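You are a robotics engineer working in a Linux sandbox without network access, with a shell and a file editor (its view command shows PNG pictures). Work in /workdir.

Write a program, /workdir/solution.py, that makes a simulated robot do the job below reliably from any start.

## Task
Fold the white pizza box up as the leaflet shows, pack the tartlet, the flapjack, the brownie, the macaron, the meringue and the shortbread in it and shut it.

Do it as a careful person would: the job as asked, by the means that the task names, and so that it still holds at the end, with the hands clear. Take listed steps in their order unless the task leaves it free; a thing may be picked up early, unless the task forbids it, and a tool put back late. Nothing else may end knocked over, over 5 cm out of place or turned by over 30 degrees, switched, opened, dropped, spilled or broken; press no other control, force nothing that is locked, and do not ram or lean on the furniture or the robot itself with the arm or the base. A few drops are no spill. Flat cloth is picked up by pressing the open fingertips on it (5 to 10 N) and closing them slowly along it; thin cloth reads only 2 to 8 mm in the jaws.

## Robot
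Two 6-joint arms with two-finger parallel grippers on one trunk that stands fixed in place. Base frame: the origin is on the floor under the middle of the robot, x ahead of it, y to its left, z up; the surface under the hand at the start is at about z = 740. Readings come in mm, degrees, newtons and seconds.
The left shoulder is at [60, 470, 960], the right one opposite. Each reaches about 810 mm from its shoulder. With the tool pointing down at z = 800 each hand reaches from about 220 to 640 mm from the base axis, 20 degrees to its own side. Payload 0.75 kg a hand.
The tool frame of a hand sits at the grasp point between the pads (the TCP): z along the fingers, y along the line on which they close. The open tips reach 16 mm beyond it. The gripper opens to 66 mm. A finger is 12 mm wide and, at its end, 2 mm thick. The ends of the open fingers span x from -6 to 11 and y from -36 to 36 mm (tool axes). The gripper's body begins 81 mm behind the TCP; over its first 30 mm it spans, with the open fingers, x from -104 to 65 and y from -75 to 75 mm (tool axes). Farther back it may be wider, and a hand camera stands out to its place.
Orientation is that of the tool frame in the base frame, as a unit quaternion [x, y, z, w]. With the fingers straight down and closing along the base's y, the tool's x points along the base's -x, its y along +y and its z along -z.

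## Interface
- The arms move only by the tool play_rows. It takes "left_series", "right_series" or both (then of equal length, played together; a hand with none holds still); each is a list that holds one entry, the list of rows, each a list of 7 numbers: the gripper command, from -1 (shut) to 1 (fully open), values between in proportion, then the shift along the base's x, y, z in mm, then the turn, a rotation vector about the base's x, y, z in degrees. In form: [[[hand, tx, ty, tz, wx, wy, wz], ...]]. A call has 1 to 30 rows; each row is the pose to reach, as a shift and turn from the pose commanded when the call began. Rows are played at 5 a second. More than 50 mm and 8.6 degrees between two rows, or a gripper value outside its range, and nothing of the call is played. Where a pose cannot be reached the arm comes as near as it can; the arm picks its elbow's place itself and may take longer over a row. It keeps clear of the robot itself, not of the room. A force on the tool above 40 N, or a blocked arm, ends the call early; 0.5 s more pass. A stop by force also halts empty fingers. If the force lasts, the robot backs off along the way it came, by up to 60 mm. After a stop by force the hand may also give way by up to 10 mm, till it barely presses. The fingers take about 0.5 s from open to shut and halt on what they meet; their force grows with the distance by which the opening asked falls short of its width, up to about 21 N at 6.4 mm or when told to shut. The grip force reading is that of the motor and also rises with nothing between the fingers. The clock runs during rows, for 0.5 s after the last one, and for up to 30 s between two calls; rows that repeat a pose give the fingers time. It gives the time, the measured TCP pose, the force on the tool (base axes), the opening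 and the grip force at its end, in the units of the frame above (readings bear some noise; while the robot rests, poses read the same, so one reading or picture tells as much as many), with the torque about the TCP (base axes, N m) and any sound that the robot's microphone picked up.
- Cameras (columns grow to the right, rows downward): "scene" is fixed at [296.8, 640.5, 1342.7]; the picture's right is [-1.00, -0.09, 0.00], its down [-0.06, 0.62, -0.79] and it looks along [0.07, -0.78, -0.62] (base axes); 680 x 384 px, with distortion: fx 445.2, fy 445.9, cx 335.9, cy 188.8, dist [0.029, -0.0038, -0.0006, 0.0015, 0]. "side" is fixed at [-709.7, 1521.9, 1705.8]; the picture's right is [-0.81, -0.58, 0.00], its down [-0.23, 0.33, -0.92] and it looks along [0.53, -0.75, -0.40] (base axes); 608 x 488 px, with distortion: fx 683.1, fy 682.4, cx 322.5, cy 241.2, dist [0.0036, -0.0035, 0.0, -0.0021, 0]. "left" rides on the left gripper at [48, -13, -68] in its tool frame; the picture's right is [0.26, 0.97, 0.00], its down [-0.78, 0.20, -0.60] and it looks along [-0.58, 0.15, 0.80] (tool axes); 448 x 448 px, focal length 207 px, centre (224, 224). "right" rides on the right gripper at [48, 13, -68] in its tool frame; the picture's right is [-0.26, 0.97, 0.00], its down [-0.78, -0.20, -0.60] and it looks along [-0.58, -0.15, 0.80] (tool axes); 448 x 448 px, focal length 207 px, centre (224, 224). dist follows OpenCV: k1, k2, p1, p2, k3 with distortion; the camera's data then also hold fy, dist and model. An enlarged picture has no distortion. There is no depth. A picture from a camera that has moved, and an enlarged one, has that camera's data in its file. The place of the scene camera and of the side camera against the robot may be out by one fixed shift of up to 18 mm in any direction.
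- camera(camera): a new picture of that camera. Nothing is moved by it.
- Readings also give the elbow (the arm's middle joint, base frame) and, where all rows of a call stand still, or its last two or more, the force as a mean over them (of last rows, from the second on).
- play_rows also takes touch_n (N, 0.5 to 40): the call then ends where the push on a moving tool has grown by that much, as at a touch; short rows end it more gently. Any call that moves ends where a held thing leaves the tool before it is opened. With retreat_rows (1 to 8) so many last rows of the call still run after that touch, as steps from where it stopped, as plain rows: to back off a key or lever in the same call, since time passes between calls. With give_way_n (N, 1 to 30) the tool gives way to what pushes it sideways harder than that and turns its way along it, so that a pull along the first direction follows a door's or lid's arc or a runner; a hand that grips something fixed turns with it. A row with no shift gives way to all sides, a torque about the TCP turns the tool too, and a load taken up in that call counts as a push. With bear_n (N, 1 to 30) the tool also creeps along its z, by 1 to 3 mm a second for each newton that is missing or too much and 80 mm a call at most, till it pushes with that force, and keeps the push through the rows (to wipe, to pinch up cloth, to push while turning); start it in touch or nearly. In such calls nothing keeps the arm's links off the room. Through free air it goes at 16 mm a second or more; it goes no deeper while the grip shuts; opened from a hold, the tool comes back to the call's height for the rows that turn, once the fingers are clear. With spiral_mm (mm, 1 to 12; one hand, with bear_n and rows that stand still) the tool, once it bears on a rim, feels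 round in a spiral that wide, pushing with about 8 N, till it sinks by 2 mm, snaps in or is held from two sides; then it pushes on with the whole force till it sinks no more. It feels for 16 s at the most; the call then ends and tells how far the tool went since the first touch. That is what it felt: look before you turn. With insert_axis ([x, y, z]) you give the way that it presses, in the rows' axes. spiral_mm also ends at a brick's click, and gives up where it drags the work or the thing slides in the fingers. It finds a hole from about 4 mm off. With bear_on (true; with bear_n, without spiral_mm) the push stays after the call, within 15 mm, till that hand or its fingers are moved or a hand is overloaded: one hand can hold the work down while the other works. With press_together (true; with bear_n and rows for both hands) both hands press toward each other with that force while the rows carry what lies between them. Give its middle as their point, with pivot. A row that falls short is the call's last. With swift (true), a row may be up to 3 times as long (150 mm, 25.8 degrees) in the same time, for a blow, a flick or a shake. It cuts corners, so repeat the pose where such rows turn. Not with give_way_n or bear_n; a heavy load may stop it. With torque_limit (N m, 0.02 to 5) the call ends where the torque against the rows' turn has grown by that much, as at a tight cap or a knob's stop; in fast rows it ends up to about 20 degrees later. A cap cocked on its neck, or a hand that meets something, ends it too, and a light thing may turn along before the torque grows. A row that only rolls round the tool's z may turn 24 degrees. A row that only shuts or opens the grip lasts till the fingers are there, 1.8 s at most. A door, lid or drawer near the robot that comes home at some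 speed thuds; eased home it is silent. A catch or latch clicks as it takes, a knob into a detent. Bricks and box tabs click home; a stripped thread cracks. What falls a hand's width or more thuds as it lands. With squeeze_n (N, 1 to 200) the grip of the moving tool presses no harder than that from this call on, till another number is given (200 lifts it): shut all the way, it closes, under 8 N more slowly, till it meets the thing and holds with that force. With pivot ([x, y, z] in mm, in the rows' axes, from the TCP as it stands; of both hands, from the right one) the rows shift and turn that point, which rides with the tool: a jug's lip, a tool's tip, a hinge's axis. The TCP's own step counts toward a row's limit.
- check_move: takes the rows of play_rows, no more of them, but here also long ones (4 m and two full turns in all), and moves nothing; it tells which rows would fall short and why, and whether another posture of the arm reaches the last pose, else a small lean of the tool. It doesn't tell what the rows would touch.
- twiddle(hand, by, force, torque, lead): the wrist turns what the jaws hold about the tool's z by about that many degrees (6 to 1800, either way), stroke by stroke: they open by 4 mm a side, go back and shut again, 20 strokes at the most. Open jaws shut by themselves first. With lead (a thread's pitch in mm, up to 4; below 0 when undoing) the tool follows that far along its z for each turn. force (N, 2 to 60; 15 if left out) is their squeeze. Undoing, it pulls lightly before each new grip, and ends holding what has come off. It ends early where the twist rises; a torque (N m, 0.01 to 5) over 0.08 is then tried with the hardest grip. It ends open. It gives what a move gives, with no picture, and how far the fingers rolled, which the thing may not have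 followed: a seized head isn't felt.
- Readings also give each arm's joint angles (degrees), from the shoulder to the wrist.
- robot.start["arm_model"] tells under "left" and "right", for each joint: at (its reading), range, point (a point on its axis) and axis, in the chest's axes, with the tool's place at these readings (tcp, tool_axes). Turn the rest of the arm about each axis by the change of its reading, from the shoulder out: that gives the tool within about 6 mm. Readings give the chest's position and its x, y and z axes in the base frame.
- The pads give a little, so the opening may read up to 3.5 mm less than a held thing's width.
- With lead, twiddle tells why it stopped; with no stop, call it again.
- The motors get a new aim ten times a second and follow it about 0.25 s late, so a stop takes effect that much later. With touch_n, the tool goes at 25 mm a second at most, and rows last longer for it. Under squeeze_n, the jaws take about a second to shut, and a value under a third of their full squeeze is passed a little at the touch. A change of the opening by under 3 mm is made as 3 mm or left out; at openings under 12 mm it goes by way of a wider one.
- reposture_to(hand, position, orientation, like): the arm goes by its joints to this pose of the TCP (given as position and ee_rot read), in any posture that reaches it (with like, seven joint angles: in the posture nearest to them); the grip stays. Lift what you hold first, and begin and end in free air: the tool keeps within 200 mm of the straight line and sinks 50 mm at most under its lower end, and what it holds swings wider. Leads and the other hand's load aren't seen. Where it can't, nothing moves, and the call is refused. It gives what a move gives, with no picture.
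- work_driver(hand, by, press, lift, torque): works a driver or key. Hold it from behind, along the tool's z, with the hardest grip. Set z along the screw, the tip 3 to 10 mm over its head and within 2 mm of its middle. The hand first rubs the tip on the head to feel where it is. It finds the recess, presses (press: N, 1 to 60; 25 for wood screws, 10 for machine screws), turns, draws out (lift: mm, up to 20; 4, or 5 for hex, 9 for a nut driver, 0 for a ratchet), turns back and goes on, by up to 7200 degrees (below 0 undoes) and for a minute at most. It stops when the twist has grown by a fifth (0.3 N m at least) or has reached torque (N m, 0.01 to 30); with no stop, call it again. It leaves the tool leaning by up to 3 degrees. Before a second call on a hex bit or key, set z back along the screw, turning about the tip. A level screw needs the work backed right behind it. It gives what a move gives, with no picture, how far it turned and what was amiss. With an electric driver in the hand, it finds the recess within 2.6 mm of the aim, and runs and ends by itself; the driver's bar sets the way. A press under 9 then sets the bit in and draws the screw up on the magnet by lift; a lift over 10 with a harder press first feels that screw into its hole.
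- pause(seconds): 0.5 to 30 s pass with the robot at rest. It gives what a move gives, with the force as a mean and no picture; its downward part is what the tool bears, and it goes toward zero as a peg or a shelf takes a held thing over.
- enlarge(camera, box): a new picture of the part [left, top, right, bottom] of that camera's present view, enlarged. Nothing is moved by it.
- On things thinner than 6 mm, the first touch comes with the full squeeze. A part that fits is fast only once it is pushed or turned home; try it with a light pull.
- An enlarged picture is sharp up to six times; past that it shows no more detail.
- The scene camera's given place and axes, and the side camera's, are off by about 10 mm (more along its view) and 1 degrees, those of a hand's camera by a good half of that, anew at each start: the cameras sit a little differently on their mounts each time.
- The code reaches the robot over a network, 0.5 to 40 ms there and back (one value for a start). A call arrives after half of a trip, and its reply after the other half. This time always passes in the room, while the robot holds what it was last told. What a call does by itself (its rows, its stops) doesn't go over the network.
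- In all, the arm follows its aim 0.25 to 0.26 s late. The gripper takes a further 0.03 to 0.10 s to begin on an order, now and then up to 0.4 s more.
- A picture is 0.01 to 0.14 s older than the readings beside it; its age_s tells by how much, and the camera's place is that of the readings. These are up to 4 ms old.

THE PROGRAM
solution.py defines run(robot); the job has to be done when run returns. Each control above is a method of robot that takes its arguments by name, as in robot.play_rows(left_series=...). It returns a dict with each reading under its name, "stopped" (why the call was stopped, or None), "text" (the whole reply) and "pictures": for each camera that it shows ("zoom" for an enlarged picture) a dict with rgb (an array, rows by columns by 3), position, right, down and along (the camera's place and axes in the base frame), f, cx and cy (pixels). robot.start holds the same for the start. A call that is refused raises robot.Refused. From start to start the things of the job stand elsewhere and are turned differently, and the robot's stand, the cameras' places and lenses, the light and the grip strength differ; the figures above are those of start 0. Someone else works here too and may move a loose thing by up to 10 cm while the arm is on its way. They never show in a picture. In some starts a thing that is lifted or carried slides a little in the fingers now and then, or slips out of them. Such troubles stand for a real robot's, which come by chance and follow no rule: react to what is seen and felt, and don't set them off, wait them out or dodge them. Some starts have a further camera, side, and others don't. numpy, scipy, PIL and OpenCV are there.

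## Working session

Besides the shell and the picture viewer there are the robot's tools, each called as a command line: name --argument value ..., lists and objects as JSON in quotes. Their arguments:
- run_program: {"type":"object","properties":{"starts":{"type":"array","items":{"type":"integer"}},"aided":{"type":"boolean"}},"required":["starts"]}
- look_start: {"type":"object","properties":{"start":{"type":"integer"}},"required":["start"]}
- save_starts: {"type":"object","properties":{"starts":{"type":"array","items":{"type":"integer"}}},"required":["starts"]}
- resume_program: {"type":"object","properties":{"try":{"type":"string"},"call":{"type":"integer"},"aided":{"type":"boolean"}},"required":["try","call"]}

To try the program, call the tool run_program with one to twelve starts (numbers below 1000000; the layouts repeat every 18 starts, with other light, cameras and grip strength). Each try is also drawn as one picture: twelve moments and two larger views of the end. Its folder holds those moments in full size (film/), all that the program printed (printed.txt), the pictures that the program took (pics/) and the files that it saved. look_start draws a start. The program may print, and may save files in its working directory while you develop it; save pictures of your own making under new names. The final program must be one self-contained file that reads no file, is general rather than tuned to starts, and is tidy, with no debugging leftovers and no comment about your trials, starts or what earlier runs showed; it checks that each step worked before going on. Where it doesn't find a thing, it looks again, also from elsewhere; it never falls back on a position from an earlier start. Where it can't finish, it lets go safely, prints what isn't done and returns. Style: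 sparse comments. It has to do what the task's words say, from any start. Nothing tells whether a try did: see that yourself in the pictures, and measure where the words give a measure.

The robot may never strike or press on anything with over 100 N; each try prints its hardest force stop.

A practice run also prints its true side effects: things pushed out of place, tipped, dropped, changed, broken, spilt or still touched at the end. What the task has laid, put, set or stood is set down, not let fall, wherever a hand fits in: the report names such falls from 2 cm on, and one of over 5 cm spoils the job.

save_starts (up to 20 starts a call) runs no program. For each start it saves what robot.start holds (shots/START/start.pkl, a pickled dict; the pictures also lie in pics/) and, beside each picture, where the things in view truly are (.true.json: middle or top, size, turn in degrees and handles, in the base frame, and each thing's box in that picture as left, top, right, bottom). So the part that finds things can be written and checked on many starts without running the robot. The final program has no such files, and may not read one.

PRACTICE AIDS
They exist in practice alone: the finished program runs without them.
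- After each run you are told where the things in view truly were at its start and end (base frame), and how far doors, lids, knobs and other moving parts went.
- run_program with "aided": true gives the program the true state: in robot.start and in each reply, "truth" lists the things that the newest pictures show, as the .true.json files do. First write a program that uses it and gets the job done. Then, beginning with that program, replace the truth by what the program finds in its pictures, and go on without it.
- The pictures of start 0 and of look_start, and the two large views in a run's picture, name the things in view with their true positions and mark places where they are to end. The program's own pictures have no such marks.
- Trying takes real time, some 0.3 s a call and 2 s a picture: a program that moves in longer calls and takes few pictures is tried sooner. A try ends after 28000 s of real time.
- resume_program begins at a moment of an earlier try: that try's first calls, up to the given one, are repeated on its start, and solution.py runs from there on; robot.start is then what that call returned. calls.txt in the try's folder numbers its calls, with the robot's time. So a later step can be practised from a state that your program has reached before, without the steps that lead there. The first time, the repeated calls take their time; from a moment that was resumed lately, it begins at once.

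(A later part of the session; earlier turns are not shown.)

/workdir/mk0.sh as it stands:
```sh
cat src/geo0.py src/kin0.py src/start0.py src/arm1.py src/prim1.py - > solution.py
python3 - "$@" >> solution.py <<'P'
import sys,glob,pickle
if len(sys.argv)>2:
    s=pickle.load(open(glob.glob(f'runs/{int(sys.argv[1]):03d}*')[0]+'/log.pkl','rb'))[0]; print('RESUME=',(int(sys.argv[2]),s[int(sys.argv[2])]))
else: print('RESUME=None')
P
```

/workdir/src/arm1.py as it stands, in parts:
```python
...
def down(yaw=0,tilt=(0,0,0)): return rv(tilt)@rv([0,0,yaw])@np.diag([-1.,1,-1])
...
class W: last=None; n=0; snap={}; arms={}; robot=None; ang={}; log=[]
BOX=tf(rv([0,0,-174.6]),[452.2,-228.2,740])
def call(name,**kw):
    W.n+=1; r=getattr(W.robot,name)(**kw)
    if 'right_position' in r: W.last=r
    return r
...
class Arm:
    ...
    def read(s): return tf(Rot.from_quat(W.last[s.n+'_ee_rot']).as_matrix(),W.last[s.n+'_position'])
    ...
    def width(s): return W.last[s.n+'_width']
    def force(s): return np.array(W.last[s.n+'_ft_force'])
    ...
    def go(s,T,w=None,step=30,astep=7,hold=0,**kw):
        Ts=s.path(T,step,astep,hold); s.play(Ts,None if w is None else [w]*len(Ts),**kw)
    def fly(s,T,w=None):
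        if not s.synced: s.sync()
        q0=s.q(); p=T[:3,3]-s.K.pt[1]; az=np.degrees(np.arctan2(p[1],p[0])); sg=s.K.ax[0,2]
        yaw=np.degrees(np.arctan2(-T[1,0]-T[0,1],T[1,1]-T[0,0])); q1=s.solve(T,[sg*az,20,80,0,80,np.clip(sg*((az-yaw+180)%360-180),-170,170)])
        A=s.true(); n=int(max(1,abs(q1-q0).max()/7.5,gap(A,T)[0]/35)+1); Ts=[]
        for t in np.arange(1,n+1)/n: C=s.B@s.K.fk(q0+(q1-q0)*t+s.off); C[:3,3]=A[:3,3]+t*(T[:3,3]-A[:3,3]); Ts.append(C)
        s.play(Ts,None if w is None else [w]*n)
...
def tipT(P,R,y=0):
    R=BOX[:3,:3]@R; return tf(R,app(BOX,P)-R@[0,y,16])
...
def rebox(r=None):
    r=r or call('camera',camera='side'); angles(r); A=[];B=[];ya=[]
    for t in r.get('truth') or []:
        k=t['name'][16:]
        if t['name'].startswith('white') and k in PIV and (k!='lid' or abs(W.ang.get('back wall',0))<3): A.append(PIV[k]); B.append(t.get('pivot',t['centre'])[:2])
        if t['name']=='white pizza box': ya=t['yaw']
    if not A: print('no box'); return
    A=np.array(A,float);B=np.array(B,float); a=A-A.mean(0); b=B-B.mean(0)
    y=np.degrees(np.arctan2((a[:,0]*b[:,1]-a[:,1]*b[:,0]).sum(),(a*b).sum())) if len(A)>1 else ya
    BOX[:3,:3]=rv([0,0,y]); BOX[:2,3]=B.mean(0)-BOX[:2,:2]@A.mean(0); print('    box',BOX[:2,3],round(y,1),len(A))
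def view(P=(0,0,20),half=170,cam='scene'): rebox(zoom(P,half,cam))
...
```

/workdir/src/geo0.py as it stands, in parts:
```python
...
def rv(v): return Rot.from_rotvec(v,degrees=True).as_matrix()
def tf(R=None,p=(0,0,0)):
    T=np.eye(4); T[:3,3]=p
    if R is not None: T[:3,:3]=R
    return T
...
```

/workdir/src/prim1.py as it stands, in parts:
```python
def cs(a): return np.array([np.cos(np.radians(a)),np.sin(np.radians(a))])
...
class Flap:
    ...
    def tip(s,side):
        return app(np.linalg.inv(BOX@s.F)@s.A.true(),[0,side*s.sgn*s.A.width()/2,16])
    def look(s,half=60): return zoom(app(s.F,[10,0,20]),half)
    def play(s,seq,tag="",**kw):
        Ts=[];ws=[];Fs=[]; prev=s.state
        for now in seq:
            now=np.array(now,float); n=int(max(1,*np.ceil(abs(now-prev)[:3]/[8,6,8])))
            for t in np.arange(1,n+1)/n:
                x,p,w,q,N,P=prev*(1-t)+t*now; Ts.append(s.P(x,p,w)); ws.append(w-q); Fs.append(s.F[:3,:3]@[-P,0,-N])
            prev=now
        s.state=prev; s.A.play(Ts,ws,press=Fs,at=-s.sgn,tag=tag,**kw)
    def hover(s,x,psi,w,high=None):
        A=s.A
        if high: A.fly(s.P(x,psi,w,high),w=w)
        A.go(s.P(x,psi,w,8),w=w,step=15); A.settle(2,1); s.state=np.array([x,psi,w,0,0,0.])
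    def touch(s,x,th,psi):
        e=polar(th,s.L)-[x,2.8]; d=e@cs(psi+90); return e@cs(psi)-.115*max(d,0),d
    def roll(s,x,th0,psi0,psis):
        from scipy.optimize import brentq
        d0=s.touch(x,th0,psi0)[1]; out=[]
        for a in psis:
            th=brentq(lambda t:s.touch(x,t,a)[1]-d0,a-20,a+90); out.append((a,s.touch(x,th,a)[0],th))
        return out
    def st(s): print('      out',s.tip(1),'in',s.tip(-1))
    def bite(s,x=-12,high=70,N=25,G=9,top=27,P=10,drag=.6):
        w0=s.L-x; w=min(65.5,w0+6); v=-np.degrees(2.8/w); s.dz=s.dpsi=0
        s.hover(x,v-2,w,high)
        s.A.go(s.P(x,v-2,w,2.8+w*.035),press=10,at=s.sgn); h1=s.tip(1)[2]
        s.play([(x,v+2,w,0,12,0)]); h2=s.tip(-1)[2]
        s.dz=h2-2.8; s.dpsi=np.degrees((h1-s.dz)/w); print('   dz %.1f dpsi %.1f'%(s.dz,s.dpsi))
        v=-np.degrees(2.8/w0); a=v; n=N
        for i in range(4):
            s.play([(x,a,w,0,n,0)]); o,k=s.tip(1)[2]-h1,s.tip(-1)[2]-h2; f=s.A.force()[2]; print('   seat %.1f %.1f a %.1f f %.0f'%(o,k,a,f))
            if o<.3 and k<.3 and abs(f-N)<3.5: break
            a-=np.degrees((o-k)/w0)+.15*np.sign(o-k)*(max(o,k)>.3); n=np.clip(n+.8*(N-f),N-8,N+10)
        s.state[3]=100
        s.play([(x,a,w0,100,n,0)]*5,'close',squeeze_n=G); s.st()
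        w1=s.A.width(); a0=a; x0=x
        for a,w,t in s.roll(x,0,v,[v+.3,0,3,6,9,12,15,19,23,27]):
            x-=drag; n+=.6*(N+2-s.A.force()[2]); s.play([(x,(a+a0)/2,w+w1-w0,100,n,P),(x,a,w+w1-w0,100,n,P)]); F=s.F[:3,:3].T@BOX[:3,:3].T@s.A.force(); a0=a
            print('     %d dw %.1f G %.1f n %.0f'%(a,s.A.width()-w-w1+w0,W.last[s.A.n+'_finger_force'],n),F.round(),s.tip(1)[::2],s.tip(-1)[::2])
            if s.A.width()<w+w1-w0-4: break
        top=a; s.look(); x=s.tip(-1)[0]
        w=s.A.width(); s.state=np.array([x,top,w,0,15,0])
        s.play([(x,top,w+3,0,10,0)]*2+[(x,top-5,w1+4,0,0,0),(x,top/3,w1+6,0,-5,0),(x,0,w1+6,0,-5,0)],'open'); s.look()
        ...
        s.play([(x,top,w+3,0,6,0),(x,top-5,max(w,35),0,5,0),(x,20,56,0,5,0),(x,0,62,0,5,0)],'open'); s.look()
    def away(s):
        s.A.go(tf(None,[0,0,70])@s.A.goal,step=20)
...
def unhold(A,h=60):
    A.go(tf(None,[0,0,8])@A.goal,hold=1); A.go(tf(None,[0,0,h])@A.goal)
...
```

run_program --starts '[0]' --aided true

```text
start 0: the program ran to its end; ended at 113 s after 103 calls; force stops 3, the hardest at 52 N; side effects: none; picture: runs/037_start0/film.png
truly, at the start (base frame, mm): white pizza box middle [452.0, -228.0, 741.0], turned -175.0 degrees; tartlet middle [434.0, 248.0, 753.0], turned -114.0 degrees; white pizza box inside top [452.0, -230.0, 743.0], turned -175.0 degrees; flapjack middle [395.0, 176.0, 753.0], turned -30.0 degrees; brownie middle [510.0, 208.0, 754.0], turned -123.0 degrees; macaron middle [471.0, 135.0, 754.0], turned -111.0 degrees; meringue middle [586.0, 167.0, 754.0], turned -25.0 degrees; shortbread middle [547.0, 95.0, 752.0], turned -32.0 degrees; white pizza box right front ear middle [315.0, -108.0, 741.0], turned to -0.0 degrees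 (shut 90.0, open 0.0); white pizza box right side middle [327.0, -240.0, 741.0], turned to 0.0 degrees (shut 90.0, open 0.0); white pizza box front wall middle [440.0, -98.0, 741.0], turned to -0.0 degrees (shut 90.0, open 0.0); small baking tray middle [490.0, 171.0, 744.0], turned -118.0 degrees; white pizza box wall top middle [437.0, -70.0, 741.0], turned to 0.0 degrees (shut 90.0, open 0.0); white pizza box inner wall middle [435.0, -44.0, 741.0], turned to 0.0 degrees (shut 90.0, open 0.0); white pizza box right back ear middle [339.0, -369.0, 741.0], turned to 0.0 degrees (shut 90.0, open 0.0); white pizza box left front ear middle [564.0, -84.0, 741.0], turned to -0.0 degrees (shut 90.0, open 0.0)
truly, at the end (base frame, mm): white pizza box middle [478.0, -220.0, 741.0], turned -177.0 degrees; tartlet middle [434.0, 248.0, 753.0], turned -114.0 degrees; white pizza box inside top [478.0, -222.0, 743.0], turned -177.0 degrees; flapjack middle [395.0, 176.0, 753.0], turned -30.0 degrees; brownie middle [510.0, 208.0, 754.0], turned -123.0 degrees; macaron middle [471.0, 135.0, 754.0], turned -111.0 degrees; meringue middle [586.0, 167.0, 754.0], turned -25.0 degrees; shortbread middle [547.0, 95.0, 752.0], turned -32.0 degrees; white pizza box right side middle [352.0, -226.0, 742.0], turned to 1.3 degrees (shut 90.0, open 0.0); white pizza box right back ear middle [358.0, -356.0, 742.0], turned to 0.2 degrees (shut 90.0, open 0.0); white pizza box right front ear middle [346.0, -93.0, 742.0], turned to 0.2 degrees (shut 90.0, open 0.0); white pizza box back wall middle [483.0, -351.0, 741.0], turned to -0.0 degrees (shut 90.0, open 0.0); white pizza box front wall middle [472.0, -89.0, 742.0], turned to 0.1 degrees (shut 90.0, open 0.0); white pizza box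 wall top middle [470.0, -62.0, 742.0], turned to -0.0 degrees (shut 90.0, open 0.0); white pizza box inner wall middle [469.0, -35.0, 742.0], turned to -0.0 degrees (shut 90.0, open 0.0); white pizza box right lid wing middle [374.0, -485.0, 746.0], turned to 15.0 degrees (shut 90.0, open 0.0)
truly, parts that move: white pizza box right front ear turns from 90 (shut) to 0 (open) degrees: -0 at the start, -0 to 0.2 on the way, 0.2 at the end; white pizza box right side turns from 90 (shut) to 0 (open) degrees: 0 at the start, 0 to 1.3 on the way, 1.3 at the end; white pizza box front wall turns from 90 (shut) to 0 (open) degrees: -0 at the start, -0 to 0.2 on the way, 0.1 at the end; white pizza box wall top turns from 90 (shut) to 0 (open) degrees: 0 at the start, 0 to 0 on the way, -0 at the end; white pizza box inner wall turns from 90 (shut) to 0 (open) degrees: 0 at the start, 0 to 0 on the way, -0 at the end; white pizza box right back ear turns from 90 (shut) to 0 (open) degrees: 0 at the start, 0 to 0.2 on the way, 0.2 at the end; white pizza box left front ear turns from 90 (shut) to 0 (open) degrees: -0 at the start, -0 to 0.3 on the way, 0.3 at the end; white pizza box back wall turns from 90 (shut) to 0 (open) degrees: -0 at the start, -0.1 to 0.1 on the way, -0 at the end
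 [39.7 -1.   1. ] in [-16.2  -0.9   3.5]
     -2 dw -0.4 G 11.9 n 27 [13.  2. 23.] [39.8  1.2] [-15.9   3.7]
     0 dw -0.3 G 11.7 n 30 [13.  5. 21.] [39.5  3.8] [-16.2   3.9]
     3 dw -0.5 G 11.2 n 33 [13.  5. 24.] [38.6  6.5] [-16.8   3.8]
     6 dw -0.7 G 12.6 n 35 [14.  5. 25.] [37.9  9.5] [-16.8   3.8]
     9 dw -0.4 G 11.4 n 36 [13.  6. 26.] [36.9 12.3] [-17.5   3.9]
     12 dw -0.4 G 11.0 n 36 [14.  5. 26.] [36.1 15.2] [-17.4   4.1]
     15 dw -0.6 G 11.8 n 37 [14.  6. 27.] [34.8 17.8] [-17.5   4. ]
     19 dw -0.6 G 12.3 n 37 [12.  6. 26.] [30.8 21.2] [-19.8   4.4]
     23 dw -0.5 G 11.6 n 37 [13.  5. 30.] [28.7 24.6] [-20.2   4.6]
     27 dw -0.7 G 12.4 n 36 [11.  2. 36.] [26.5 27.8] [-19.9   4.8]
    {'lid flap': 41.0}
#66 r open [ -1 369   4] e [-0.9  0.9  0.7] 0.2 F [ 2 -2  1] w 60.5 0.0 
    {'lid flap': 16.2}
    {}
    box [ 461.  -223.9] -176.3 3
('left side', (-101.5, 0), 180, 48.1, -1)
UNREACHABLE right 5.5
UNREACHABLE right 14.9
UNREACHABLE right 14.9
UNREACHABLE right 14.9
UNREACHABLE right 17.2
   dz 2.6 dpsi 3.6
   seat -2.5 -1.8 a -2.7 f 17
   seat -1.4 -1.8 a -2.0 f 20
   seat -1.8 -1.8 a -2.4 f 33
   seat -2.1 -1.8 a -2.4 f 27
#80 r close [-113    2    4] e [ 6.9  2.1 -2.2] 1.4 F [ 0  1 22] w 37.1 6.1 
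      out [29.7 -2.   3.8] in [-7.4 -2.1  3.7]
     -2 dw -25.0 G 9.5 n 32 [ 9.  1. 23.] [5.3 3.9] [-6.9  3.9]
    {}
#83 r open [-120   -1   17] e [-4.1 -1.5 10.3] 0.7 F [-6 -2 -1] w 42.2 0.0 
    {'left back ear': 1.1}
    {}
    box [ 465.7 -219.6] -175.9 4
('right side', (101.5, 0), 0, 48.1, 1)
   dz 0.2 dpsi -0.2
   seat 0.2 -0.0 a -2.7 f 17
   seat -0.1 0.1 a -2.9 f 23
#95 r close [123   1   2] e [3.5 0.7 0.2] 0.5 F [ 5  3 26] w 55.0 12.0 
      out [48.9  0.7  0.2] in [-6.   0.6  2.9]
#96 r  [120   0   2] e [ 3.7  0.3 -0. ] 0.7 F [ 1 -1  1] w 51.8 0.0 stopped in row 2 (right hand): the force on the tool passed its limit 
     -2 dw -3.3 G 0.0 n 32 [ 1. -1.  1.] [44.5  0.5] [-7.2  2.9]
#97 r  [118   1   3] e [ 2.   0.7 -0.1] 0.5 F [0 0 0] w 60.5 0.0 stopped in row 2 (right hand): the force on the tool passed its limit 
     0 dw 5.5 G 0.0 n 47 [ 0. -0.  0.] [46.5  2.5] [-14.    3.1]
#98 r  [115  -1   3] e [ 0.3 -0.7 -1.1] 2.1 F [-1 -1  5] w 48.0 0.8 stopped in row 2 (right hand): the force on the tool passed its limit 
     3 dw -6.9 G 0.8 n 63 [-1. -1.  5.] [37.9  3.6] [-10.1   3. ]
    {'right side': 1.3}
#100 r open [116   0   9] e [-6.1 -0.2  6.7] 1.6 F [-2 -1 -2] w 60.8 0.0 
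    {}
    {}
    box [ 477.6 -220.5] -177.5 4
```

```bash
cd /workdir; cat runs/037_start0/printed.txt | cut -c1-200 | head -64
```

```text
    {}
    box [ 452.  -228.1] -174.6 4
('right lid wing', (98.3, 270), 0, 39.1, 1)
   dz 0.6 dpsi -0.1
   seat -0.1 -0.1 a -2.9 f 17
   seat -0.1 0.0 a -2.8 f 21
   seat -0.0 0.0 a -2.7 f 22
#14 r close [109 271   2] e [ 0.2  1.1 -0.3] 0.3 F [ 6  1 31] w 53.1 11.8 
      out [37.7  1.2  0.4] in [-15.3   1.    3. ]
     -2 dw -0.1 G 12.2 n 32 [15.  0. 29.] [37.5  0.5] [-15.5   2.9]
     0 dw 0.0 G 11.2 n 31 [18. -1. 30.] [37.3  2.7] [-15.8   2.7]
     3 dw -0.2 G 11.4 n 29 [16. -1. 28.] [36.2  5.2] [-16.6   2.8]
     6 dw -0.3 G 10.9 n 29 [14. -2. 25.] [33.8  8. ] [-18.5   2.7]
     9 dw -0.3 G 12.6 n 30 [15.  0. 27.] [33. 11.] [-18.6   3. ]
     12 dw 0.0 G 11.8 n 30 [15. -0. 27.] [32.2 13.6] [-18.9   2.9]
     15 dw 0.0 G 11.4 n 30 [16. -1. 25.] [30.3 16.2] [-19.8   3.1]
     19 dw 0.1 G 11.4 n 31 [16. -1. 27.] [28.4 19.6] [-20.1   3.2]
     23 dw 0.2 G 11.9 n 30 [17. -0. 29.] [25.6 22.9] [-21.    3.2]
     27 dw 0.0 G 12.6 n 29 [16.  1. 26.] [22.  25.7] [-22.4   3.6]
    {'right lid wing': 39.4}
#26 r open [102 271   7] e [-3.8  0.8  4. ] 0.7 F [-2  0 -1] w 57.9 0.0 
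    {'right lid wing': 15.0}
    {}
    box [ 459.1 -228. ] -174.8 4
('left lid wing', (-98.3, 270), 180, 39.1, -1)
   dz 13.4 dpsi 3.5
   seat -13.3 -12.5 a -2.9 f 12
   seat -12.4 -12.4 a -2.0 f 17
   seat -12.2 -12.3 a -2.0 f 17
   seat -12.1 -12.2 a -2.1 f 20
#40 r close [-102  271    4] e [  7.6   1.  -12.8] 1.2 F [-3 -1 23] w 39.7 7.2 
      out [23.3 -0.9  4.1] in [-16.4  -1.1   4. ]
     -2 dw -22.5 G 4.8 n 37 [ 5. -0. 21.] [2.7 4. ] [-14.6   4.1]
    {}
#43 r open [-110  269   23] e [-3.9 -0.9  5.1] 1.2 F [-5  0 -1] w 46.4 0.0 
    {}
    {}
    box [ 455.9 -227.9] -175.1 4
('lid flap', (0, 357.4), 90, 39.6, -1)
   dz 0.5 dpsi 0.3
   seat 0.2 0.1 a -2.8 f 23
#54 r close [  1 369   2] e [0.9 0.5 0.2] 0.1 F [-2  3 24] w 56.0 11.4 
      out [39.7 -1.   1. ] in [-16.2  -0.9   3.5]
     -2 dw -0.4 G 11.9 n 27 [13.  2. 23.] [39.8  1.2] [-15.9   3.7]
     0 dw -0.3 G 11.7 n 30 [13.  5. 21.] [39.5  3.8] [-16.2   3.9]
     3 dw -0.5 G 11.2 n 33 [13.  5. 24.] [38.6  6.5] [-16.8   3.8]
     6 dw -0.7 G 12.6 n 35 [14.  5. 25.] [37.9  9.5] [-16.8   3.8]
     9 dw -0.4 G 11.4 n 36 [13.  6. 26.] [36.9 12.3] [-17.5   3.9]
     12 dw -0.4 G 11.0 n 36 [14.  5. 26.] [36.1 15.2] [-17.4   4.1]
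     15 dw -0.6 G 11.8 n 37 [14.  6. 27.] [34.8 17.8] [-17.5   4. ]
     19 dw -0.6 G 12.3 n 37 [12.  6. 26.] [30.8 21.2] [-19.8   4.4]
     23 dw -0.5 G 11.6 n 37 [13.  5. 30.] [28.7 24.6] [-20.2   4.6]
     27 dw -0.7 G 12.4 n 36 [11.  2. 36.] [26.5 27.8] [-19.9   4.8]
    {'lid flap': 41.0}
#66 r open [ -1 369   4] e [-0.9  0.9  0.7] 0.2 F [ 2 -2  1] w 60.5 0.0 
    {'lid flap': 16.2}
    {}
    box [ 461.  -223.9] -176.3 3
('left side', (-101.5, 0), 180, 48.1, -1)
UNREACHABLE right 5.5
UNREACHABLE right 14.9
UNREACHABLE right 14.9
UNREACHABLE right 14.9
UNREACHABLE right 17.2
```

```bash
cd /workdir; python3 - <<'E'
s=open('src/prim1.py').read()
a=s.index("    def bite("); b=s.index("    def away(")
s=s[:a]+'''    def step(s,seq,N,P=0,**kw):
        s.play([(x,a,w,q,N+s.bias,P) for x,a,w,q in seq],**kw); s.bias=float(np.clip(s.bias+.6*(N-s.A.force()[2]),-6,14))
        if W.last['stopped']: raise RuntimeError('stopped')
    def seat(s,x,high=70,N=19):
        w0=s.L-x; w=min(65.5,w0+6); v=-np.degrees(2.8/w); s.dz=s.dpsi=0; s.bias=3
        s.hover(x,v-2,w,high)
        s.A.go(s.P(x,v-2,w,2.8+w*.035),press=10,at=s.sgn); h1=s.tip(1)[2]
        s.play([(x,v+2,w,0,12,0)]); h2=s.tip(-1)[2]
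        s.dz=h2-2.8; s.dpsi=np.degrees((h1-s.dz)/w); a=v
        for i in range(3):
            s.step([(x,a,w,0)],N); o,k=s.tip(1)[2]-h1,s.tip(-1)[2]-h2
            if o<.3 and k<.3 and abs(s.A.force()[2]-N)<4: break
            a-=np.degrees((o-k)/w0)+.15*np.sign(o-k)*(max(o,k)>.3)
        print('   dz %.1f dpsi %.1f seat %.1f %.1f'%(s.dz,s.dpsi,o,k)); return a
    def bite(s,x=-12,G=12,N=20,P=7,drag=.6,psis=(0,3,6,9,12,15,19,23,27)):
        a0=s.seat(x); w0=s.L-x; v=-np.degrees(2.8/w0); s.state[3]=100
        s.step([(x,a0-.1,w0,100)]*5,N,squeeze_n=G); w1=s.A.width(); s.x=s.L-w1; log=[]
        for a,w,t in s.roll(s.x,0,v,[a0,*psis]):
            x-=drag; s.step([(x,(a+a0)/2,w,100),(x,a,w,100)],N,P); a0=a; log.append(round(s.A.width()-w,1))
            if s.A.width()<w-4: t=0; break
        print('   w1',w1,'dw',log,'bias %.0f'%s.bias); s.look(); s.back(min(66,w1+5)); return t
    def back(s,w2):
        x=s.tip(-1)[0]; a=s.state[1]; w=s.A.width(); s.state=np.array([x,a,w,0,12,0])
        s.play([(x,a,w+4,0,10,0),(x,a,w+6,0,8,0),(x,a*.8,max(w+6,w2-12),0,8,0),(x,a/3,w2,0,8,0),(x,0,w2,0,8,0)],squeeze_n=200); s.F=s.F@tf(None,[x-s.x,0,0])
    def again(s,th,top=46,G=13,N=17,P=5,shut=False):
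        x=s.x; w0,d0=s.touch(x,th,0); s.state[0]=x
        s.step([(x,0,s.state[2],0)],N); s.state[3]=100
        s.step([(x,0,w0,100)]*(4+int((s.state[2]-w0)/10)),N,squeeze_n=G); w1=s.A.width(); log=[]
        r=s.roll(x,th,0,np.linspace(0,top,13)[1:])
        for k in range(0,12,3):
            s.step([(x-.3*(k+i),a,w+w1-w0,100) for i,(a,w,t) in enumerate(r[k:k+3])],N,P); log.append(round(s.A.width()-r[k+2][1],1))
        print('   w1 %.1f (%.1f) dw'%(w1,w0),log,'th %.0f'%r[-1][2]); s.look()
        if shut:
            x=s.tip(-1)[0]; s.F=s.F@tf(None,[x-s.x,0,0]); s.state[0]=s.x; s.state[2]=s.A.width(); s.x=-3
            s.step([(-3,top,3,100)]*4,N-5,squeeze_n=200,tag='shut'); s.look()
        return r[-1][2]
    def wall(s):
        t=s.bite(); s.look(); t=s.again(.6*t-9); s.back(62); s.look(); s.again(.62*t-9,top=48,shut=True)
'''+s[b:]
s+='''
def drag(A,P,to,yaw,N=8):
    P=np.array([*P,2.8]); R=down(90); R=R if abs((BOX[:3,:3]@R)[0,0]+1)<1 else down(-90)
    A.fly(tipT(P+[0,0,60],R),w=64); A.go(tipT(P+[0,0,8],R),step=15); A.go(tipT(P,R),press=N,hold=1)
    BOX[:]=tf(rv([0,0,yaw]),[*to,740]); A.go(tipT(P,R),press=N,step=12,astep=1.5,hold=1,tag='drag'); unhold(A); rebox()
'''
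open('src/prim1.py','w').write(s)
E
sh mk0.sh <<'E'
def main(R,L):
    L.fly(tf(down(-60),[100,170,1050])); view()
    drag(R,(0,30),(405,-212),180)
    for a in [('left side',(-101.5,20),180,48.1,-1),('right side',(101.5,0),0,48.1,1)]:
        print(a); f=Flap(R,*a); f.wall()
        if a[4]<0: call('pause',seconds=15)
        f.back(60); f.away(); view()
E
```

```text
(no output)
```

run_program --starts '[0]' --aided true

```text
start 0: the program ran to its end; ended at 131 s after 95 calls; force stops 0; side effects: none; picture: runs/038_start0/film.png
truly, at the start (base frame, mm): white pizza box middle [452.0, -228.0, 741.0], turned -175.0 degrees; tartlet middle [434.0, 248.0, 753.0], turned -114.0 degrees; white pizza box inside top [452.0, -230.0, 743.0], turned -175.0 degrees; flapjack middle [395.0, 176.0, 753.0], turned -30.0 degrees; brownie middle [510.0, 208.0, 754.0], turned -123.0 degrees; macaron middle [471.0, 135.0, 754.0], turned -111.0 degrees; meringue middle [586.0, 167.0, 754.0], turned -25.0 degrees; shortbread middle [547.0, 95.0, 752.0], turned -32.0 degrees; white pizza box right front ear middle [315.0, -108.0, 741.0], turned to -0.0 degrees (shut 90.0, open 0.0); white pizza box right side middle [327.0, -240.0, 741.0], turned to 0.0 degrees (shut 90.0, open 0.0); white pizza box front wall middle [440.0, -98.0, 741.0], turned to -0.0 degrees (shut 90.0, open 0.0); small baking tray middle [490.0, 171.0, 744.0], turned -118.0 degrees; white pizza box wall top middle [437.0, -70.0, 741.0], turned to 0.0 degrees (shut 90.0, open 0.0); white pizza box inner wall middle [435.0, -44.0, 741.0], turned to 0.0 degrees (shut 90.0, open 0.0); white pizza box right back ear middle [339.0, -369.0, 741.0], turned to 0.0 degrees (shut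 90.0, open 0.0); white pizza box left front ear middle [564.0, -84.0, 741.0], turned to -0.0 degrees (shut 90.0, open 0.0)
truly, at the end (base frame, mm): white pizza box middle [420.0, -216.0, 741.0], turned -175.0 degrees; tartlet middle [434.0, 248.0, 753.0], turned -114.0 degrees; white pizza box inside top [420.0, -218.0, 743.0], turned -175.0 degrees; flapjack middle [395.0, 176.0, 753.0], turned -30.0 degrees; brownie middle [510.0, 208.0, 754.0], turned -123.0 degrees; macaron middle [471.0, 135.0, 754.0], turned -111.0 degrees; meringue middle [586.0, 167.0, 754.0], turned -25.0 degrees; shortbread middle [547.0, 95.0, 752.0], turned -32.0 degrees; white pizza box right side middle [312.0, -226.0, 765.0], turned to 73.2 degrees (shut 90.0, open 0.0); white pizza box right back ear middle [323.0, -356.0, 764.0], turned to -1.3 degrees (shut 90.0, open 0.0); white pizza box right front ear middle [300.0, -94.0, 764.0], turned to -1.2 degrees (shut 90.0, open 0.0); white pizza box back wall middle [432.0, -347.0, 742.0], turned to 0.0 degrees (shut 90.0, open 0.0); white pizza box front wall middle [409.0, -86.0, 742.0], turned to 0.1 degrees (shut 90.0, open 0.0); white pizza box wall top middle [407.0, -59.0, 742.0], turned to -0.0 degrees (shut 90.0, open 0.0); white pizza box inner wall middle [404.0, -32.0, 742.0], turned to -0.0 degrees (shut 90.0, open 0.0); white pizza box left side middle [546.0, -206.0, 743.0], turned to 2.9 degrees (shut 90.0, open 0.0)
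truly, parts that move: white pizza box right front ear turns from 90 (shut) to 0 (open) degrees: -0 at the start, -4.9 to 0.2 on the way, -1.2 at the end; white pizza box right side turns from 90 (shut) to 0 (open) degrees: 0 at the start, 0 to 138.5 on the way, 73.2 at the end; white pizza box front wall turns from 90 (shut) to 0 (open) degrees: -0 at the start, -0 to 0.3 on the way, 0.1 at the end; white pizza box wall top turns from 90 (shut) to 0 (open) degrees: 0 at the start, 0 to 0 on the way, -0 at the end; white pizza box inner wall turns from 90 (shut) to 0 (open) degrees: 0 at the start, 0 to 0 on the way, -0 at the end; white pizza box right back ear turns from 90 (shut) to 0 (open) degrees: 0 at the start, -5 to 0.2 on the way, -1.3 at the end; white pizza box left front ear turns from 90 (shut) to 0 (open) degrees: -0 at the start, -0 to 0.2 on the way, 0.2 at the end; white pizza box back wall turns from 90 (shut) to 0 (open) degrees: -0 at the start, -0 to 0.2 on the way, 0 at the end
    {}
    box [ 452.  -228.1] -174.6 4
#8 r drag [-5 36  3] e [-5.5  5.9  0.4] 0.4 F [-6  0  5] w 65.3 0.1 
    {}
    box [ 419.4 -216.6] -175.3 5
('left side', (-101.5, 20), 180, 48.1, -1)
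   dz 0.4 dpsi 0.3 seat -0.1 0.1
   w1 61.8 dw [np.float64(-0.8), np.float64(-2.3), np.float64(-2.5), np.float64(-2.3), np.float64(-2.4), np.float64(-2.4), np.float64(-40.9)] bias 5
    {'left side': 2.4}
    {}
   w1 59.5 (61.0) dw [np.float64(-2.3), np.float64(-44.0), np.float64(-58.6), np.float64(-56.6)] th 48
    {'left side': 3.2}
    {'left side': 0.1}
   w1 61.8 (57.5) dw [np.float64(5.0), np.float64(-53.4), np.float64(-50.5), np.float64(-47.2)] th 82
    {'left side': 3.4}
#47 r shut [-91  21   3] e [ 6.7  0.5 -3. ] 1.0 F [16  6 32] w 0.0 2.3 
    {}
    {'left side': 2.8}
    box [ 423.7 -218.8] -174.9 4
('right side', (101.5, 0), 0, 48.1, 1)
   dz 0.0 dpsi 0.1 seat -0.2 -0.0
   w1 57.0 dw [np.float64(-0.1), np.float64(-1.0), np.float64(-0.9), np.float64(-1.1), np.float64(-1.2), np.float64(-1.4), np.float64(-1.2), np.float64(-1.2), np.float64(-1.4), np.float64(-31.4)] bias 13
    {'right side': 10.6}
    {}
   w1 47.0 (56.2) dw [np.float64(-9.6), np.float64(-10.3), np.float64(-10.0), np.float64(-9.0)] th 44
    {'right side': 56.7}
    {'right side': 24.1}
   w1 43.2 (53.6) dw [np.float64(-11.5), np.float64(-10.4), np.float64(-9.2), np.float64(-7.9)] th 74
    {'right side': 74.5}
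#91 r shut [90  2 14] e [-4.8  1.7  8.9] 0.9 F [ 2  4 25] w 2.2 21.1 
    {'right side': 138.5, 'right back ear': -5.0, 'right front ear': -4.9}
    {'right side': 73.2, 'right back ear': -1.3, 'right front ear': -1.2}
    box [ 420.2 -216.4] -175.0 5
```

```bash
cd /workdir; python3 - <<'E'
s=open('src/prim1.py').read()
a=s.index("    def seat("); b=s.index("    def away(")
s=s[:a]+'''    def feel(s,x=-12,high=70):
        w=min(65.5,s.L-x+6); v=-np.degrees(2.8/w); s.dz=s.dpsi=0; s.bias=3; s.rest=0
        s.hover(x,v-2,w,high)
        s.A.go(s.P(x,v-2,w,2.8+w*.035),press=10,at=s.sgn); s.h1=s.tip(1)[2]
        s.play([(x,v+2,w,0,12,0)]); s.h2=s.tip(-1)[2]
        s.dz=s.h2-2.8; s.dpsi=np.degrees((s.h1-s.dz)/w); print('   dz %.1f dpsi %.1f'%(s.dz,s.dpsi))
    def outer(s,x,w):
        return s.P(x,-np.degrees(2.8/w)-2,w,2.8+w*.035)
    def stroke(s,x,psis,G,N,P,drag=.6):
        A=s.A; w0=s.touch(x,s.rest,-3)[0]; w=min(65.5,w0+7); v=-np.degrees(2.8/w0); up=tf(None,[0,0,6]); x0=x+w0+6-w
        A.play([up@A.goal,up@s.outer(x0,w),up@s.outer(x0,w)],[s.state[2],w,w],squeeze_n=200)
        A.play([s.outer(x0,w)]*2+[s.outer(x-2,w0),s.outer(x-4,w0),s.outer(x-5,w0)],[w,w,w0,w0,w0],press=[s.F[:3,:3]@f for f in np.array([[0,0,-7]]*2+[[-3,0,-7]]*3)],at=s.sgn)
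        dx=s.tip(-1)[0]-x; s.F=s.F@tf(None,[dx,0,0]); s.state=np.array([x,v-2,w0,0,8,2]); a0=v-.15
        for i in range(3):
            s.step([(x,a0,w0,0)],N-3,2); o,k=s.tip(1)[2]-s.h1,s.tip(-1)[2]-s.h2
            if k<.3 and (o<.25 or s.rest>4) and abs(A.force()[2]-N+3)<5: break
            a0-=np.degrees((o-k)/w0)+.1*np.sign(o-k)*(max(o,k)>.25)
        s.state[3]=100; s.step([(x,a0,w0,100)]*3,N-3,P/2,squeeze_n=G); w1=A.width(); log=[]; xi=x+w0-w1; th=0
        for seg in psis:
            r=s.roll(xi,s.rest,v,seg); s.step([(x-drag*(i+1)/len(r),a,w,100) for i,(a,w,t) in enumerate(r)],N,P); x-=drag
            log.append('%.1f/%d'%(A.width()-r[-1][1],A.force()[2]))
            if A.width()<r[-1][1]-5: break
            th=r[-1][2]
        print('   dx %.1f seat %.1f %.1f w1 %.1f th %.0f bias %.0f'%(dx,o,k,w1-w0,th,s.bias),*log); s.look()
        s.rest=max(s.rest,np.interp(th,[14,20,25,36,50,70,140],[0,2.5,5,12,20,33,73])); s.F=s.F@tf(None,[s.tip(-1)[0]-xi,0,0]); s.state[0]=xi; s.state[2]=A.width()
    def back(s,w2=64):
        x=s.tip(-1)[0]; a=s.state[1]; w=s.A.width(); s.state=np.array([x,a,w,0,10,0])
        s.play([(x,a,w+4,0,6,0),(x,a,w+6,0,4,0),(x,a*.8,max(w+6,w2-12),0,3,0),(x,a/3,w2,0,3,0),(x,0,w2,0,3,0)],squeeze_n=200)
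    def raise_(s,goal=28):
        s.feel(); x=-12 if s.L>44 else -15
        for i in range(6):
            if s.rest>=goal: break
            if s.rest<8: s.stroke(x,[[-2,-1],[0,1.5,3],[5,7,9],[11,13,15],[17,19,21],[23,25,27],[30,33]],13,25,9)
            else: s.stroke(x,np.linspace(0,48,12).reshape(3,4),11,16,5,1)
            s.back(); s.look()
    def shut(s):
        s.stroke(-7,np.linspace(0,48,12).reshape(2,6),11,16,4,1)
        s.step([(-3,48,3,100)]*4,10,squeeze_n=200,tag='shut'); s.look()
'''+s[b:]
open('src/prim1.py','w').write(s)
E
sh mk0.sh 38 11 <<'E'
def main(R,L):
    for a in [('left side',(-101.5,20),180,48.1,-1),('right side',(101.5,0),0,48.1,1)]:
        print(a); f=Flap(R,*a); f.raise_(); f.shut()
        if a[4]<0: call('pause',seconds=15)
        f.back(60); f.away(); view()
E
sed -n 8,13p runs/038_start0/calls.txt; python3 -c "
import pickle;print(sorted(pickle.load(open('runs/038_start0/log.pkl','rb'))[0])[:12])"
```

```text
8 13.2 s play_rows
9 14.2 s play_rows
10 15.1 s play_rows
11 15.1 s camera
12 20.9 s play_rows
13 22.4 s play_rows
[3, 5, 6, 7, 8, 9, 10, 12, 13, 14, 15, 16]Traceback (most recent call last):
  File "<stdin>", line 3, in <module>
KeyError: 11
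```

```bash
cd /workdir; sed -i "s/print('    box',BOX\[:2,3\],round(y,1),len(A))/print('    box',BOX[:2,3],round(y,1),len(A)); snap()/" src/arm1.py
sh mk0.sh 38 10 <<'E'
def main(R,L):
    view()
    for a in [('left side',(-101.5,20),180,48.1,-1),('right side',(101.5,0),0,48.1,1)]:
        print(a); f=Flap(R,*a); f.raise_(); f.shut()
        if a[4]<0: call('pause',seconds=15)
        f.back(60); f.away(); view()
E
```

```text
(no output)
```

resume_program --try "038_start0" --call 10 --aided true

```text
start 0: the program ran to its end; ended at 208 s after 158 calls; force stops 0; side effects: none; picture: runs/039_start0/film.png
truly, at the start (base frame, mm): white pizza box middle [452.0, -228.0, 741.0], turned -175.0 degrees; tartlet middle [434.0, 248.0, 753.0], turned -114.0 degrees; white pizza box inside top [452.0, -230.0, 743.0], turned -175.0 degrees; flapjack middle [395.0, 176.0, 753.0], turned -30.0 degrees; brownie middle [510.0, 208.0, 754.0], turned -123.0 degrees; macaron middle [471.0, 135.0, 754.0], turned -111.0 degrees; meringue middle [586.0, 167.0, 754.0], turned -25.0 degrees; shortbread middle [547.0, 95.0, 752.0], turned -32.0 degrees; white pizza box right front ear middle [315.0, -108.0, 741.0], turned to -0.0 degrees (shut 90.0, open 0.0); white pizza box right side middle [327.0, -240.0, 741.0], turned to 0.0 degrees (shut 90.0, open 0.0); white pizza box front wall middle [440.0, -98.0, 741.0], turned to -0.0 degrees (shut 90.0, open 0.0); small baking tray middle [490.0, 171.0, 744.0], turned -118.0 degrees; white pizza box wall top middle [437.0, -70.0, 741.0], turned to 0.0 degrees (shut 90.0, open 0.0); white pizza box inner wall middle [435.0, -44.0, 741.0], turned to 0.0 degrees (shut 90.0, open 0.0); white pizza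 box right back ear middle [339.0, -369.0, 741.0], turned to 0.0 degrees (shut 90.0, open 0.0); white pizza box left front ear middle [564.0, -84.0, 741.0], turned to -0.0 degrees (shut 90.0, open 0.0)
truly, at the end (base frame, mm): white pizza box middle [318.0, -223.0, 741.0], turned -174.0 degrees; tartlet middle [434.0, 248.0, 753.0], turned -114.0 degrees; white pizza box inside top [319.0, -224.0, 743.0], turned -174.0 degrees; flapjack middle [395.0, 176.0, 753.0], turned -30.0 degrees; brownie middle [510.0, 208.0, 754.0], turned -123.0 degrees; macaron middle [471.0, 135.0, 754.0], turned -111.0 degrees; meringue middle [586.0, 167.0, 754.0], turned -25.0 degrees; shortbread middle [547.0, 95.0, 752.0], turned -32.0 degrees; box leaflet middle [740.0, -283.0, 873.0], turned -98.0 degrees; white pizza box left side middle [424.0, -212.0, 765.0], turned to 78.4 degrees (shut 90.0, open 0.0); white pizza box left front ear middle [411.0, -81.0, 765.0], turned to 0.1 degrees (shut 90.0, open 0.0); white pizza box left back ear middle [437.0, -342.0, 765.0], turned to 0.1 degrees (shut 90.0, open 0.0); white pizza box front wall middle [306.0, -93.0, 742.0], turned to 0.0 degrees (shut 90.0, open 0.0); white pizza box wall top middle [303.0, -65.0, 742.0], turned to -0.0 degrees (shut 90.0, open 0.0); white pizza box back wall middle [331.0, -353.0, 741.0], turned to 0.0 degrees (shut 90.0, open 0.0); white pizza box left lid wing middle [459.0, -470.0, 742.0], turned to 0.1 degrees (shut 90.0, open 0.0)
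truly, parts that move: white pizza box right front ear turns from 90 (shut) to 0 (open) degrees: -0 at the start, -0 to 0.2 on the way, 0.2 at the end; white pizza box right side turns from 90 (shut) to 0 (open) degrees: 0 at the start, 0 to 0.3 on the way, 0.3 at the end; white pizza box front wall turns from 90 (shut) to 0 (open) degrees: -0 at the start, -0 to 0.4 on the way, 0 at the end; white pizza box wall top turns from 90 (shut) to 0 (open) degrees: 0 at the start, 0 to 0 on the way, -0 at the end; white pizza box inner wall turns from 90 (shut) to 0 (open) degrees: 0 at the start, 0 to 0 on the way, -0 at the end; white pizza box right back ear turns from 90 (shut) to 0 (open) degrees: 0 at the start, 0 to 0.2 on the way, 0.2 at the end; white pizza box left front ear turns from 90 (shut) to 0 (open) degrees: -0 at the start, -0 to 0.2 on the way, 0.1 at the end; white pizza box back wall turns from 90 (shut) to 0 (open) degrees: -0 at the start, -0 to 0.2 on the way, 0 at the end
    {}
    box [ 419.4 -216.6] -175.3 5
('left side', (-101.5, 20), 180, 48.1, -1)
   dz 0.5 dpsi 0.1
   dx -3.0 seat 0.2 0.4 w1 -1.5 th 36 bias 7 -0.4/25 -0.6/24 -0.6/24 -0.7/25 -0.8/26 -1.1/24 -50.9/22
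    {'left side': 14.9}
    {}
   dx -2.1 seat 0.1 -0.1 w1 -3.6 th 30 bias 7 -0.5/14 -8.1/12
    {'left side': 48.1}
    {'left side': 21.9}
   dx -1.4 seat 0.1 0.1 w1 -14.2 th 60 bias 2 -2.9/14 -3.8/14 -4.7/20
    {'left side': 74.2}
    {'left side': 34.0}
   dx -2.5 seat -0.1 -0.0 w1 -11.5 th 0 bias 1 -24.8/14
    {'left side': 94.3}
    {'left side': 45.2}
   dx -1.5 seat 0.2 0.2 w1 -17.5 th 0 bias 1 -17.6/13
    {'left side': 99.1}
    {'left side': 48.3}
   dx -2.8 seat 0.0 0.1 w1 -16.9 th 0 bias 0 -16.8/12
    {'left side': 99.4}
    {'left side': 50.3}
   dx -2.0 seat -0.1 0.2 w1 -16.8 th 0 bias 2 -29.3/9
    {'left side': 104.7}
#84 r shut [-3 23  4] e [ 0.5  2.7 -1.7] 0.6 F [-3 -1  7] w 2.6 20.9 
    {'left side': 131.6}
    {'left side': 78.4}
    box [ 318.3 -223.1] -174.3 4
('right side', (101.5, 0), 0, 48.1, 1)
   dz 67.0 dpsi -0.6
   dx -41.2 seat 51.6 51.7 w1 -35.5 th 0 bias 14 -24.6/0
    {}
    {}
   dx -31.9 seat 44.1 44.2 w1 -29.1 th 0 bias 14 -31.0/0
    {}
    {}
   dx -30.6 seat 37.5 37.8 w1 -29.7 th 0 bias 14 -30.4/0
    {}
    {}
   dx -28.5 seat 29.4 29.2 w1 -36.1 th 0 bias 14 -24.0/0
    {}
    {}
   dx -28.9 seat 20.5 20.4 w1 -43.5 th 0 bias 14 -16.6/0
    {}
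    {}
UNREACHABLE right 22.5
UNREACHABLE right 57.7
   dx -34.6 seat 42.5 42.7 w1 -33.2 th 0 bias 14 -26.9/1
    {}
UNREACHABLE right 15.9
UNREACHABLE right 2.3
    {}
UNREACHABLE right 15.7
UNREACHABLE right 14.9
UNREACHABLE right 24.0
UNREACHABLE right 33.4
UNREACHABLE right 43.6
UNREACHABLE right 53.9
UNREACHABLE right 64.1
   dx -2.5 seat -0.4 -2.1 w1 -23.5 th 0 bias 14 -31.9/-1
    {}
UNREACHABLE right 62.7
UNREACHABLE right 76.2
UNREACHABLE right 89.5
UNREACHABLE right 102.7
UNREACHABLE right 112.1
UNREACHABLE right 112.1
UNREACHABLE right 112.1
UNREACHABLE right 112.1
#164 r shut [-253    2  121] e [44.7  1.5 48.8] 43.3 F [ 1  0 -1] w 0.0 0.0 
    {}
UNREACHABLE right 73.3
UNREACHABLE right 72.7
UNREACHABLE right 70.3
UNREACHABLE right 67.6
UNREACHABLE right 64.9
UNREACHABLE right 62.0
UNREACHABLE right 59.0
UNREACHABLE right 55.9
UNREACHABLE right 43.4
UNREACHABLE right 30.7
UNREACHABLE right 18.9
UNREACHABLE right 18.0
UNREACHABLE right 76.7
UNREACHABLE right 80.9
UNREACHABLE right 83.6
    {}
    box [ 318.3 -223.1] -174.3 4
```

```bash
cd /workdir; python3 - <<'E'
s=open('src/prim1.py').read()
a=s.index("    def stroke("); b=s.index("    def away(")
s=s[:a]+'''    def stroke(s,x,psis,G,N,P,drag=.6,first=False):
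        A=s.A; w0=s.L-x; w=min(65.5,w0+6); v=-np.degrees(2.8/w0); up=tf(None,[0,0,6]); x0=x+w0+5-w
        A.play([up@A.goal,up@s.outer(x0,w),up@s.outer(x0,w)],[s.state[2],w,w],squeeze_n=200)
        A.play([s.outer(x0,w)]*2+[s.outer(x-1,w0),s.outer(x-3,w0),s.outer(x-4,w0)],[w,w,w0,w0,w0],press=[s.F[:3,:3]@f for f in np.array([[0,0,-7]]*2+[[-3,0,-7]]*3)],at=s.sgn)
        s.x=x; x=s.tip(-1)[0]; s.state=np.array([x,v-2,w0,0,8,2]); a0=v-.15 if first else v+1.5
        for i in range(3):
            s.step([(x,a0,w0,0)],N-3,2); o,k=s.tip(1)[2]-s.h1,s.tip(-1)[2]-s.h2
            if not first or k<.3 and o<.25 and abs(A.force()[2]-N+3)<5: break
            a0-=np.degrees((o-k)/w0)+.1*np.sign(o-k)*(max(o,k)>.25)
        s.state[3]=100; s.step([(x,a0,w0,100)]*4,N-3,P/2,squeeze_n=G); log=['%.1f'%(A.width()-w0)]
        for seg in psis:
            w=A.width(); p=s.state[1]
            if w<.8 or first and w<w0-10: break
            x=s.tip(-1)[0]; s.state[[0,2]]=x,w; f=lambda a:max(w-(cs(p+4)[0]-cs(a+4)[0])*14,min(w,2.6))
            s.step([(x-drag*(i+1)/len(seg),a,f(a),100) for i,a in enumerate(seg)],N if w>8 else 8,P if w>8 else 0)
            log.append('%d:%.1f/%d'%(seg[-1],A.width(),A.force()[2]))
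        print('   x %.1f seat %.1f %.1f bias %.0f'%(x-s.x,o,k,s.bias),*log); s.look()
        return A.width()
    def back(s,w2=64):
        x=s.tip(-1)[0]; a=s.state[1]; w=s.A.width(); s.state=np.array([x,a,w,0,10,0]); X=s.x if w>20 else -3
        s.play([(x,a,w+4,0,6,0),(x,a,w+6,0,5,0),(x,a*.8,max(w+6,w2-12),0,5,0),((x+X)/2,a/3,w2,0,6,0),(X,0,w2,0,6,0),(X,0,w2,0,6,-2)],squeeze_n=200)
        s.A.go(tf(None,[0,0,8])@s.A.goal); rebox()
    def fold(s,hold=30):
        s.feel(); x=-12 if s.L>44 else -15
        for i in range(4):
            w=s.stroke(x,[[-2,-1],[0,1.5,3],[5,7,9],[11,13,15],[17,19,21],[23,25]],13,25,9,first=True); s.back()
            if w>s.L-x-10: break
        for i in range(4):
            w=s.stroke(x,np.linspace(2,48,12).reshape(4,3),12,17,5,1)
            if i and w>8:
                x1=s.tip(-1)[0]; s.step([(x1,48,w/2,100),(x1,48,3,100),(x1,48,3,100),(x1,48,3,100)],10,squeeze_n=200,tag='shut'); w=s.A.width()
            if .8<w<8: break
            s.back()
        x1=s.tip(-1)[0]; s.step([(x1,50,3,100)]*2,10,squeeze_n=200,tag='pinch'); s.look()
        if hold: call('pause',seconds=hold); s.look()
        s.back(60); s.away()
'''+s[b:]
open('src/prim1.py','w').write(s)
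E
sh mk0.sh 38 10 <<'E'
def main(R,L):
    view()
    for a,h in [(('right side',(101.5,0),0,48.1,1),30),(('left side',(-101.5,20),180,48.1,-1),30)]:
        print(a); f=Flap(R,*a); f.fold(h); view()
E
```

```text
(no output)
```

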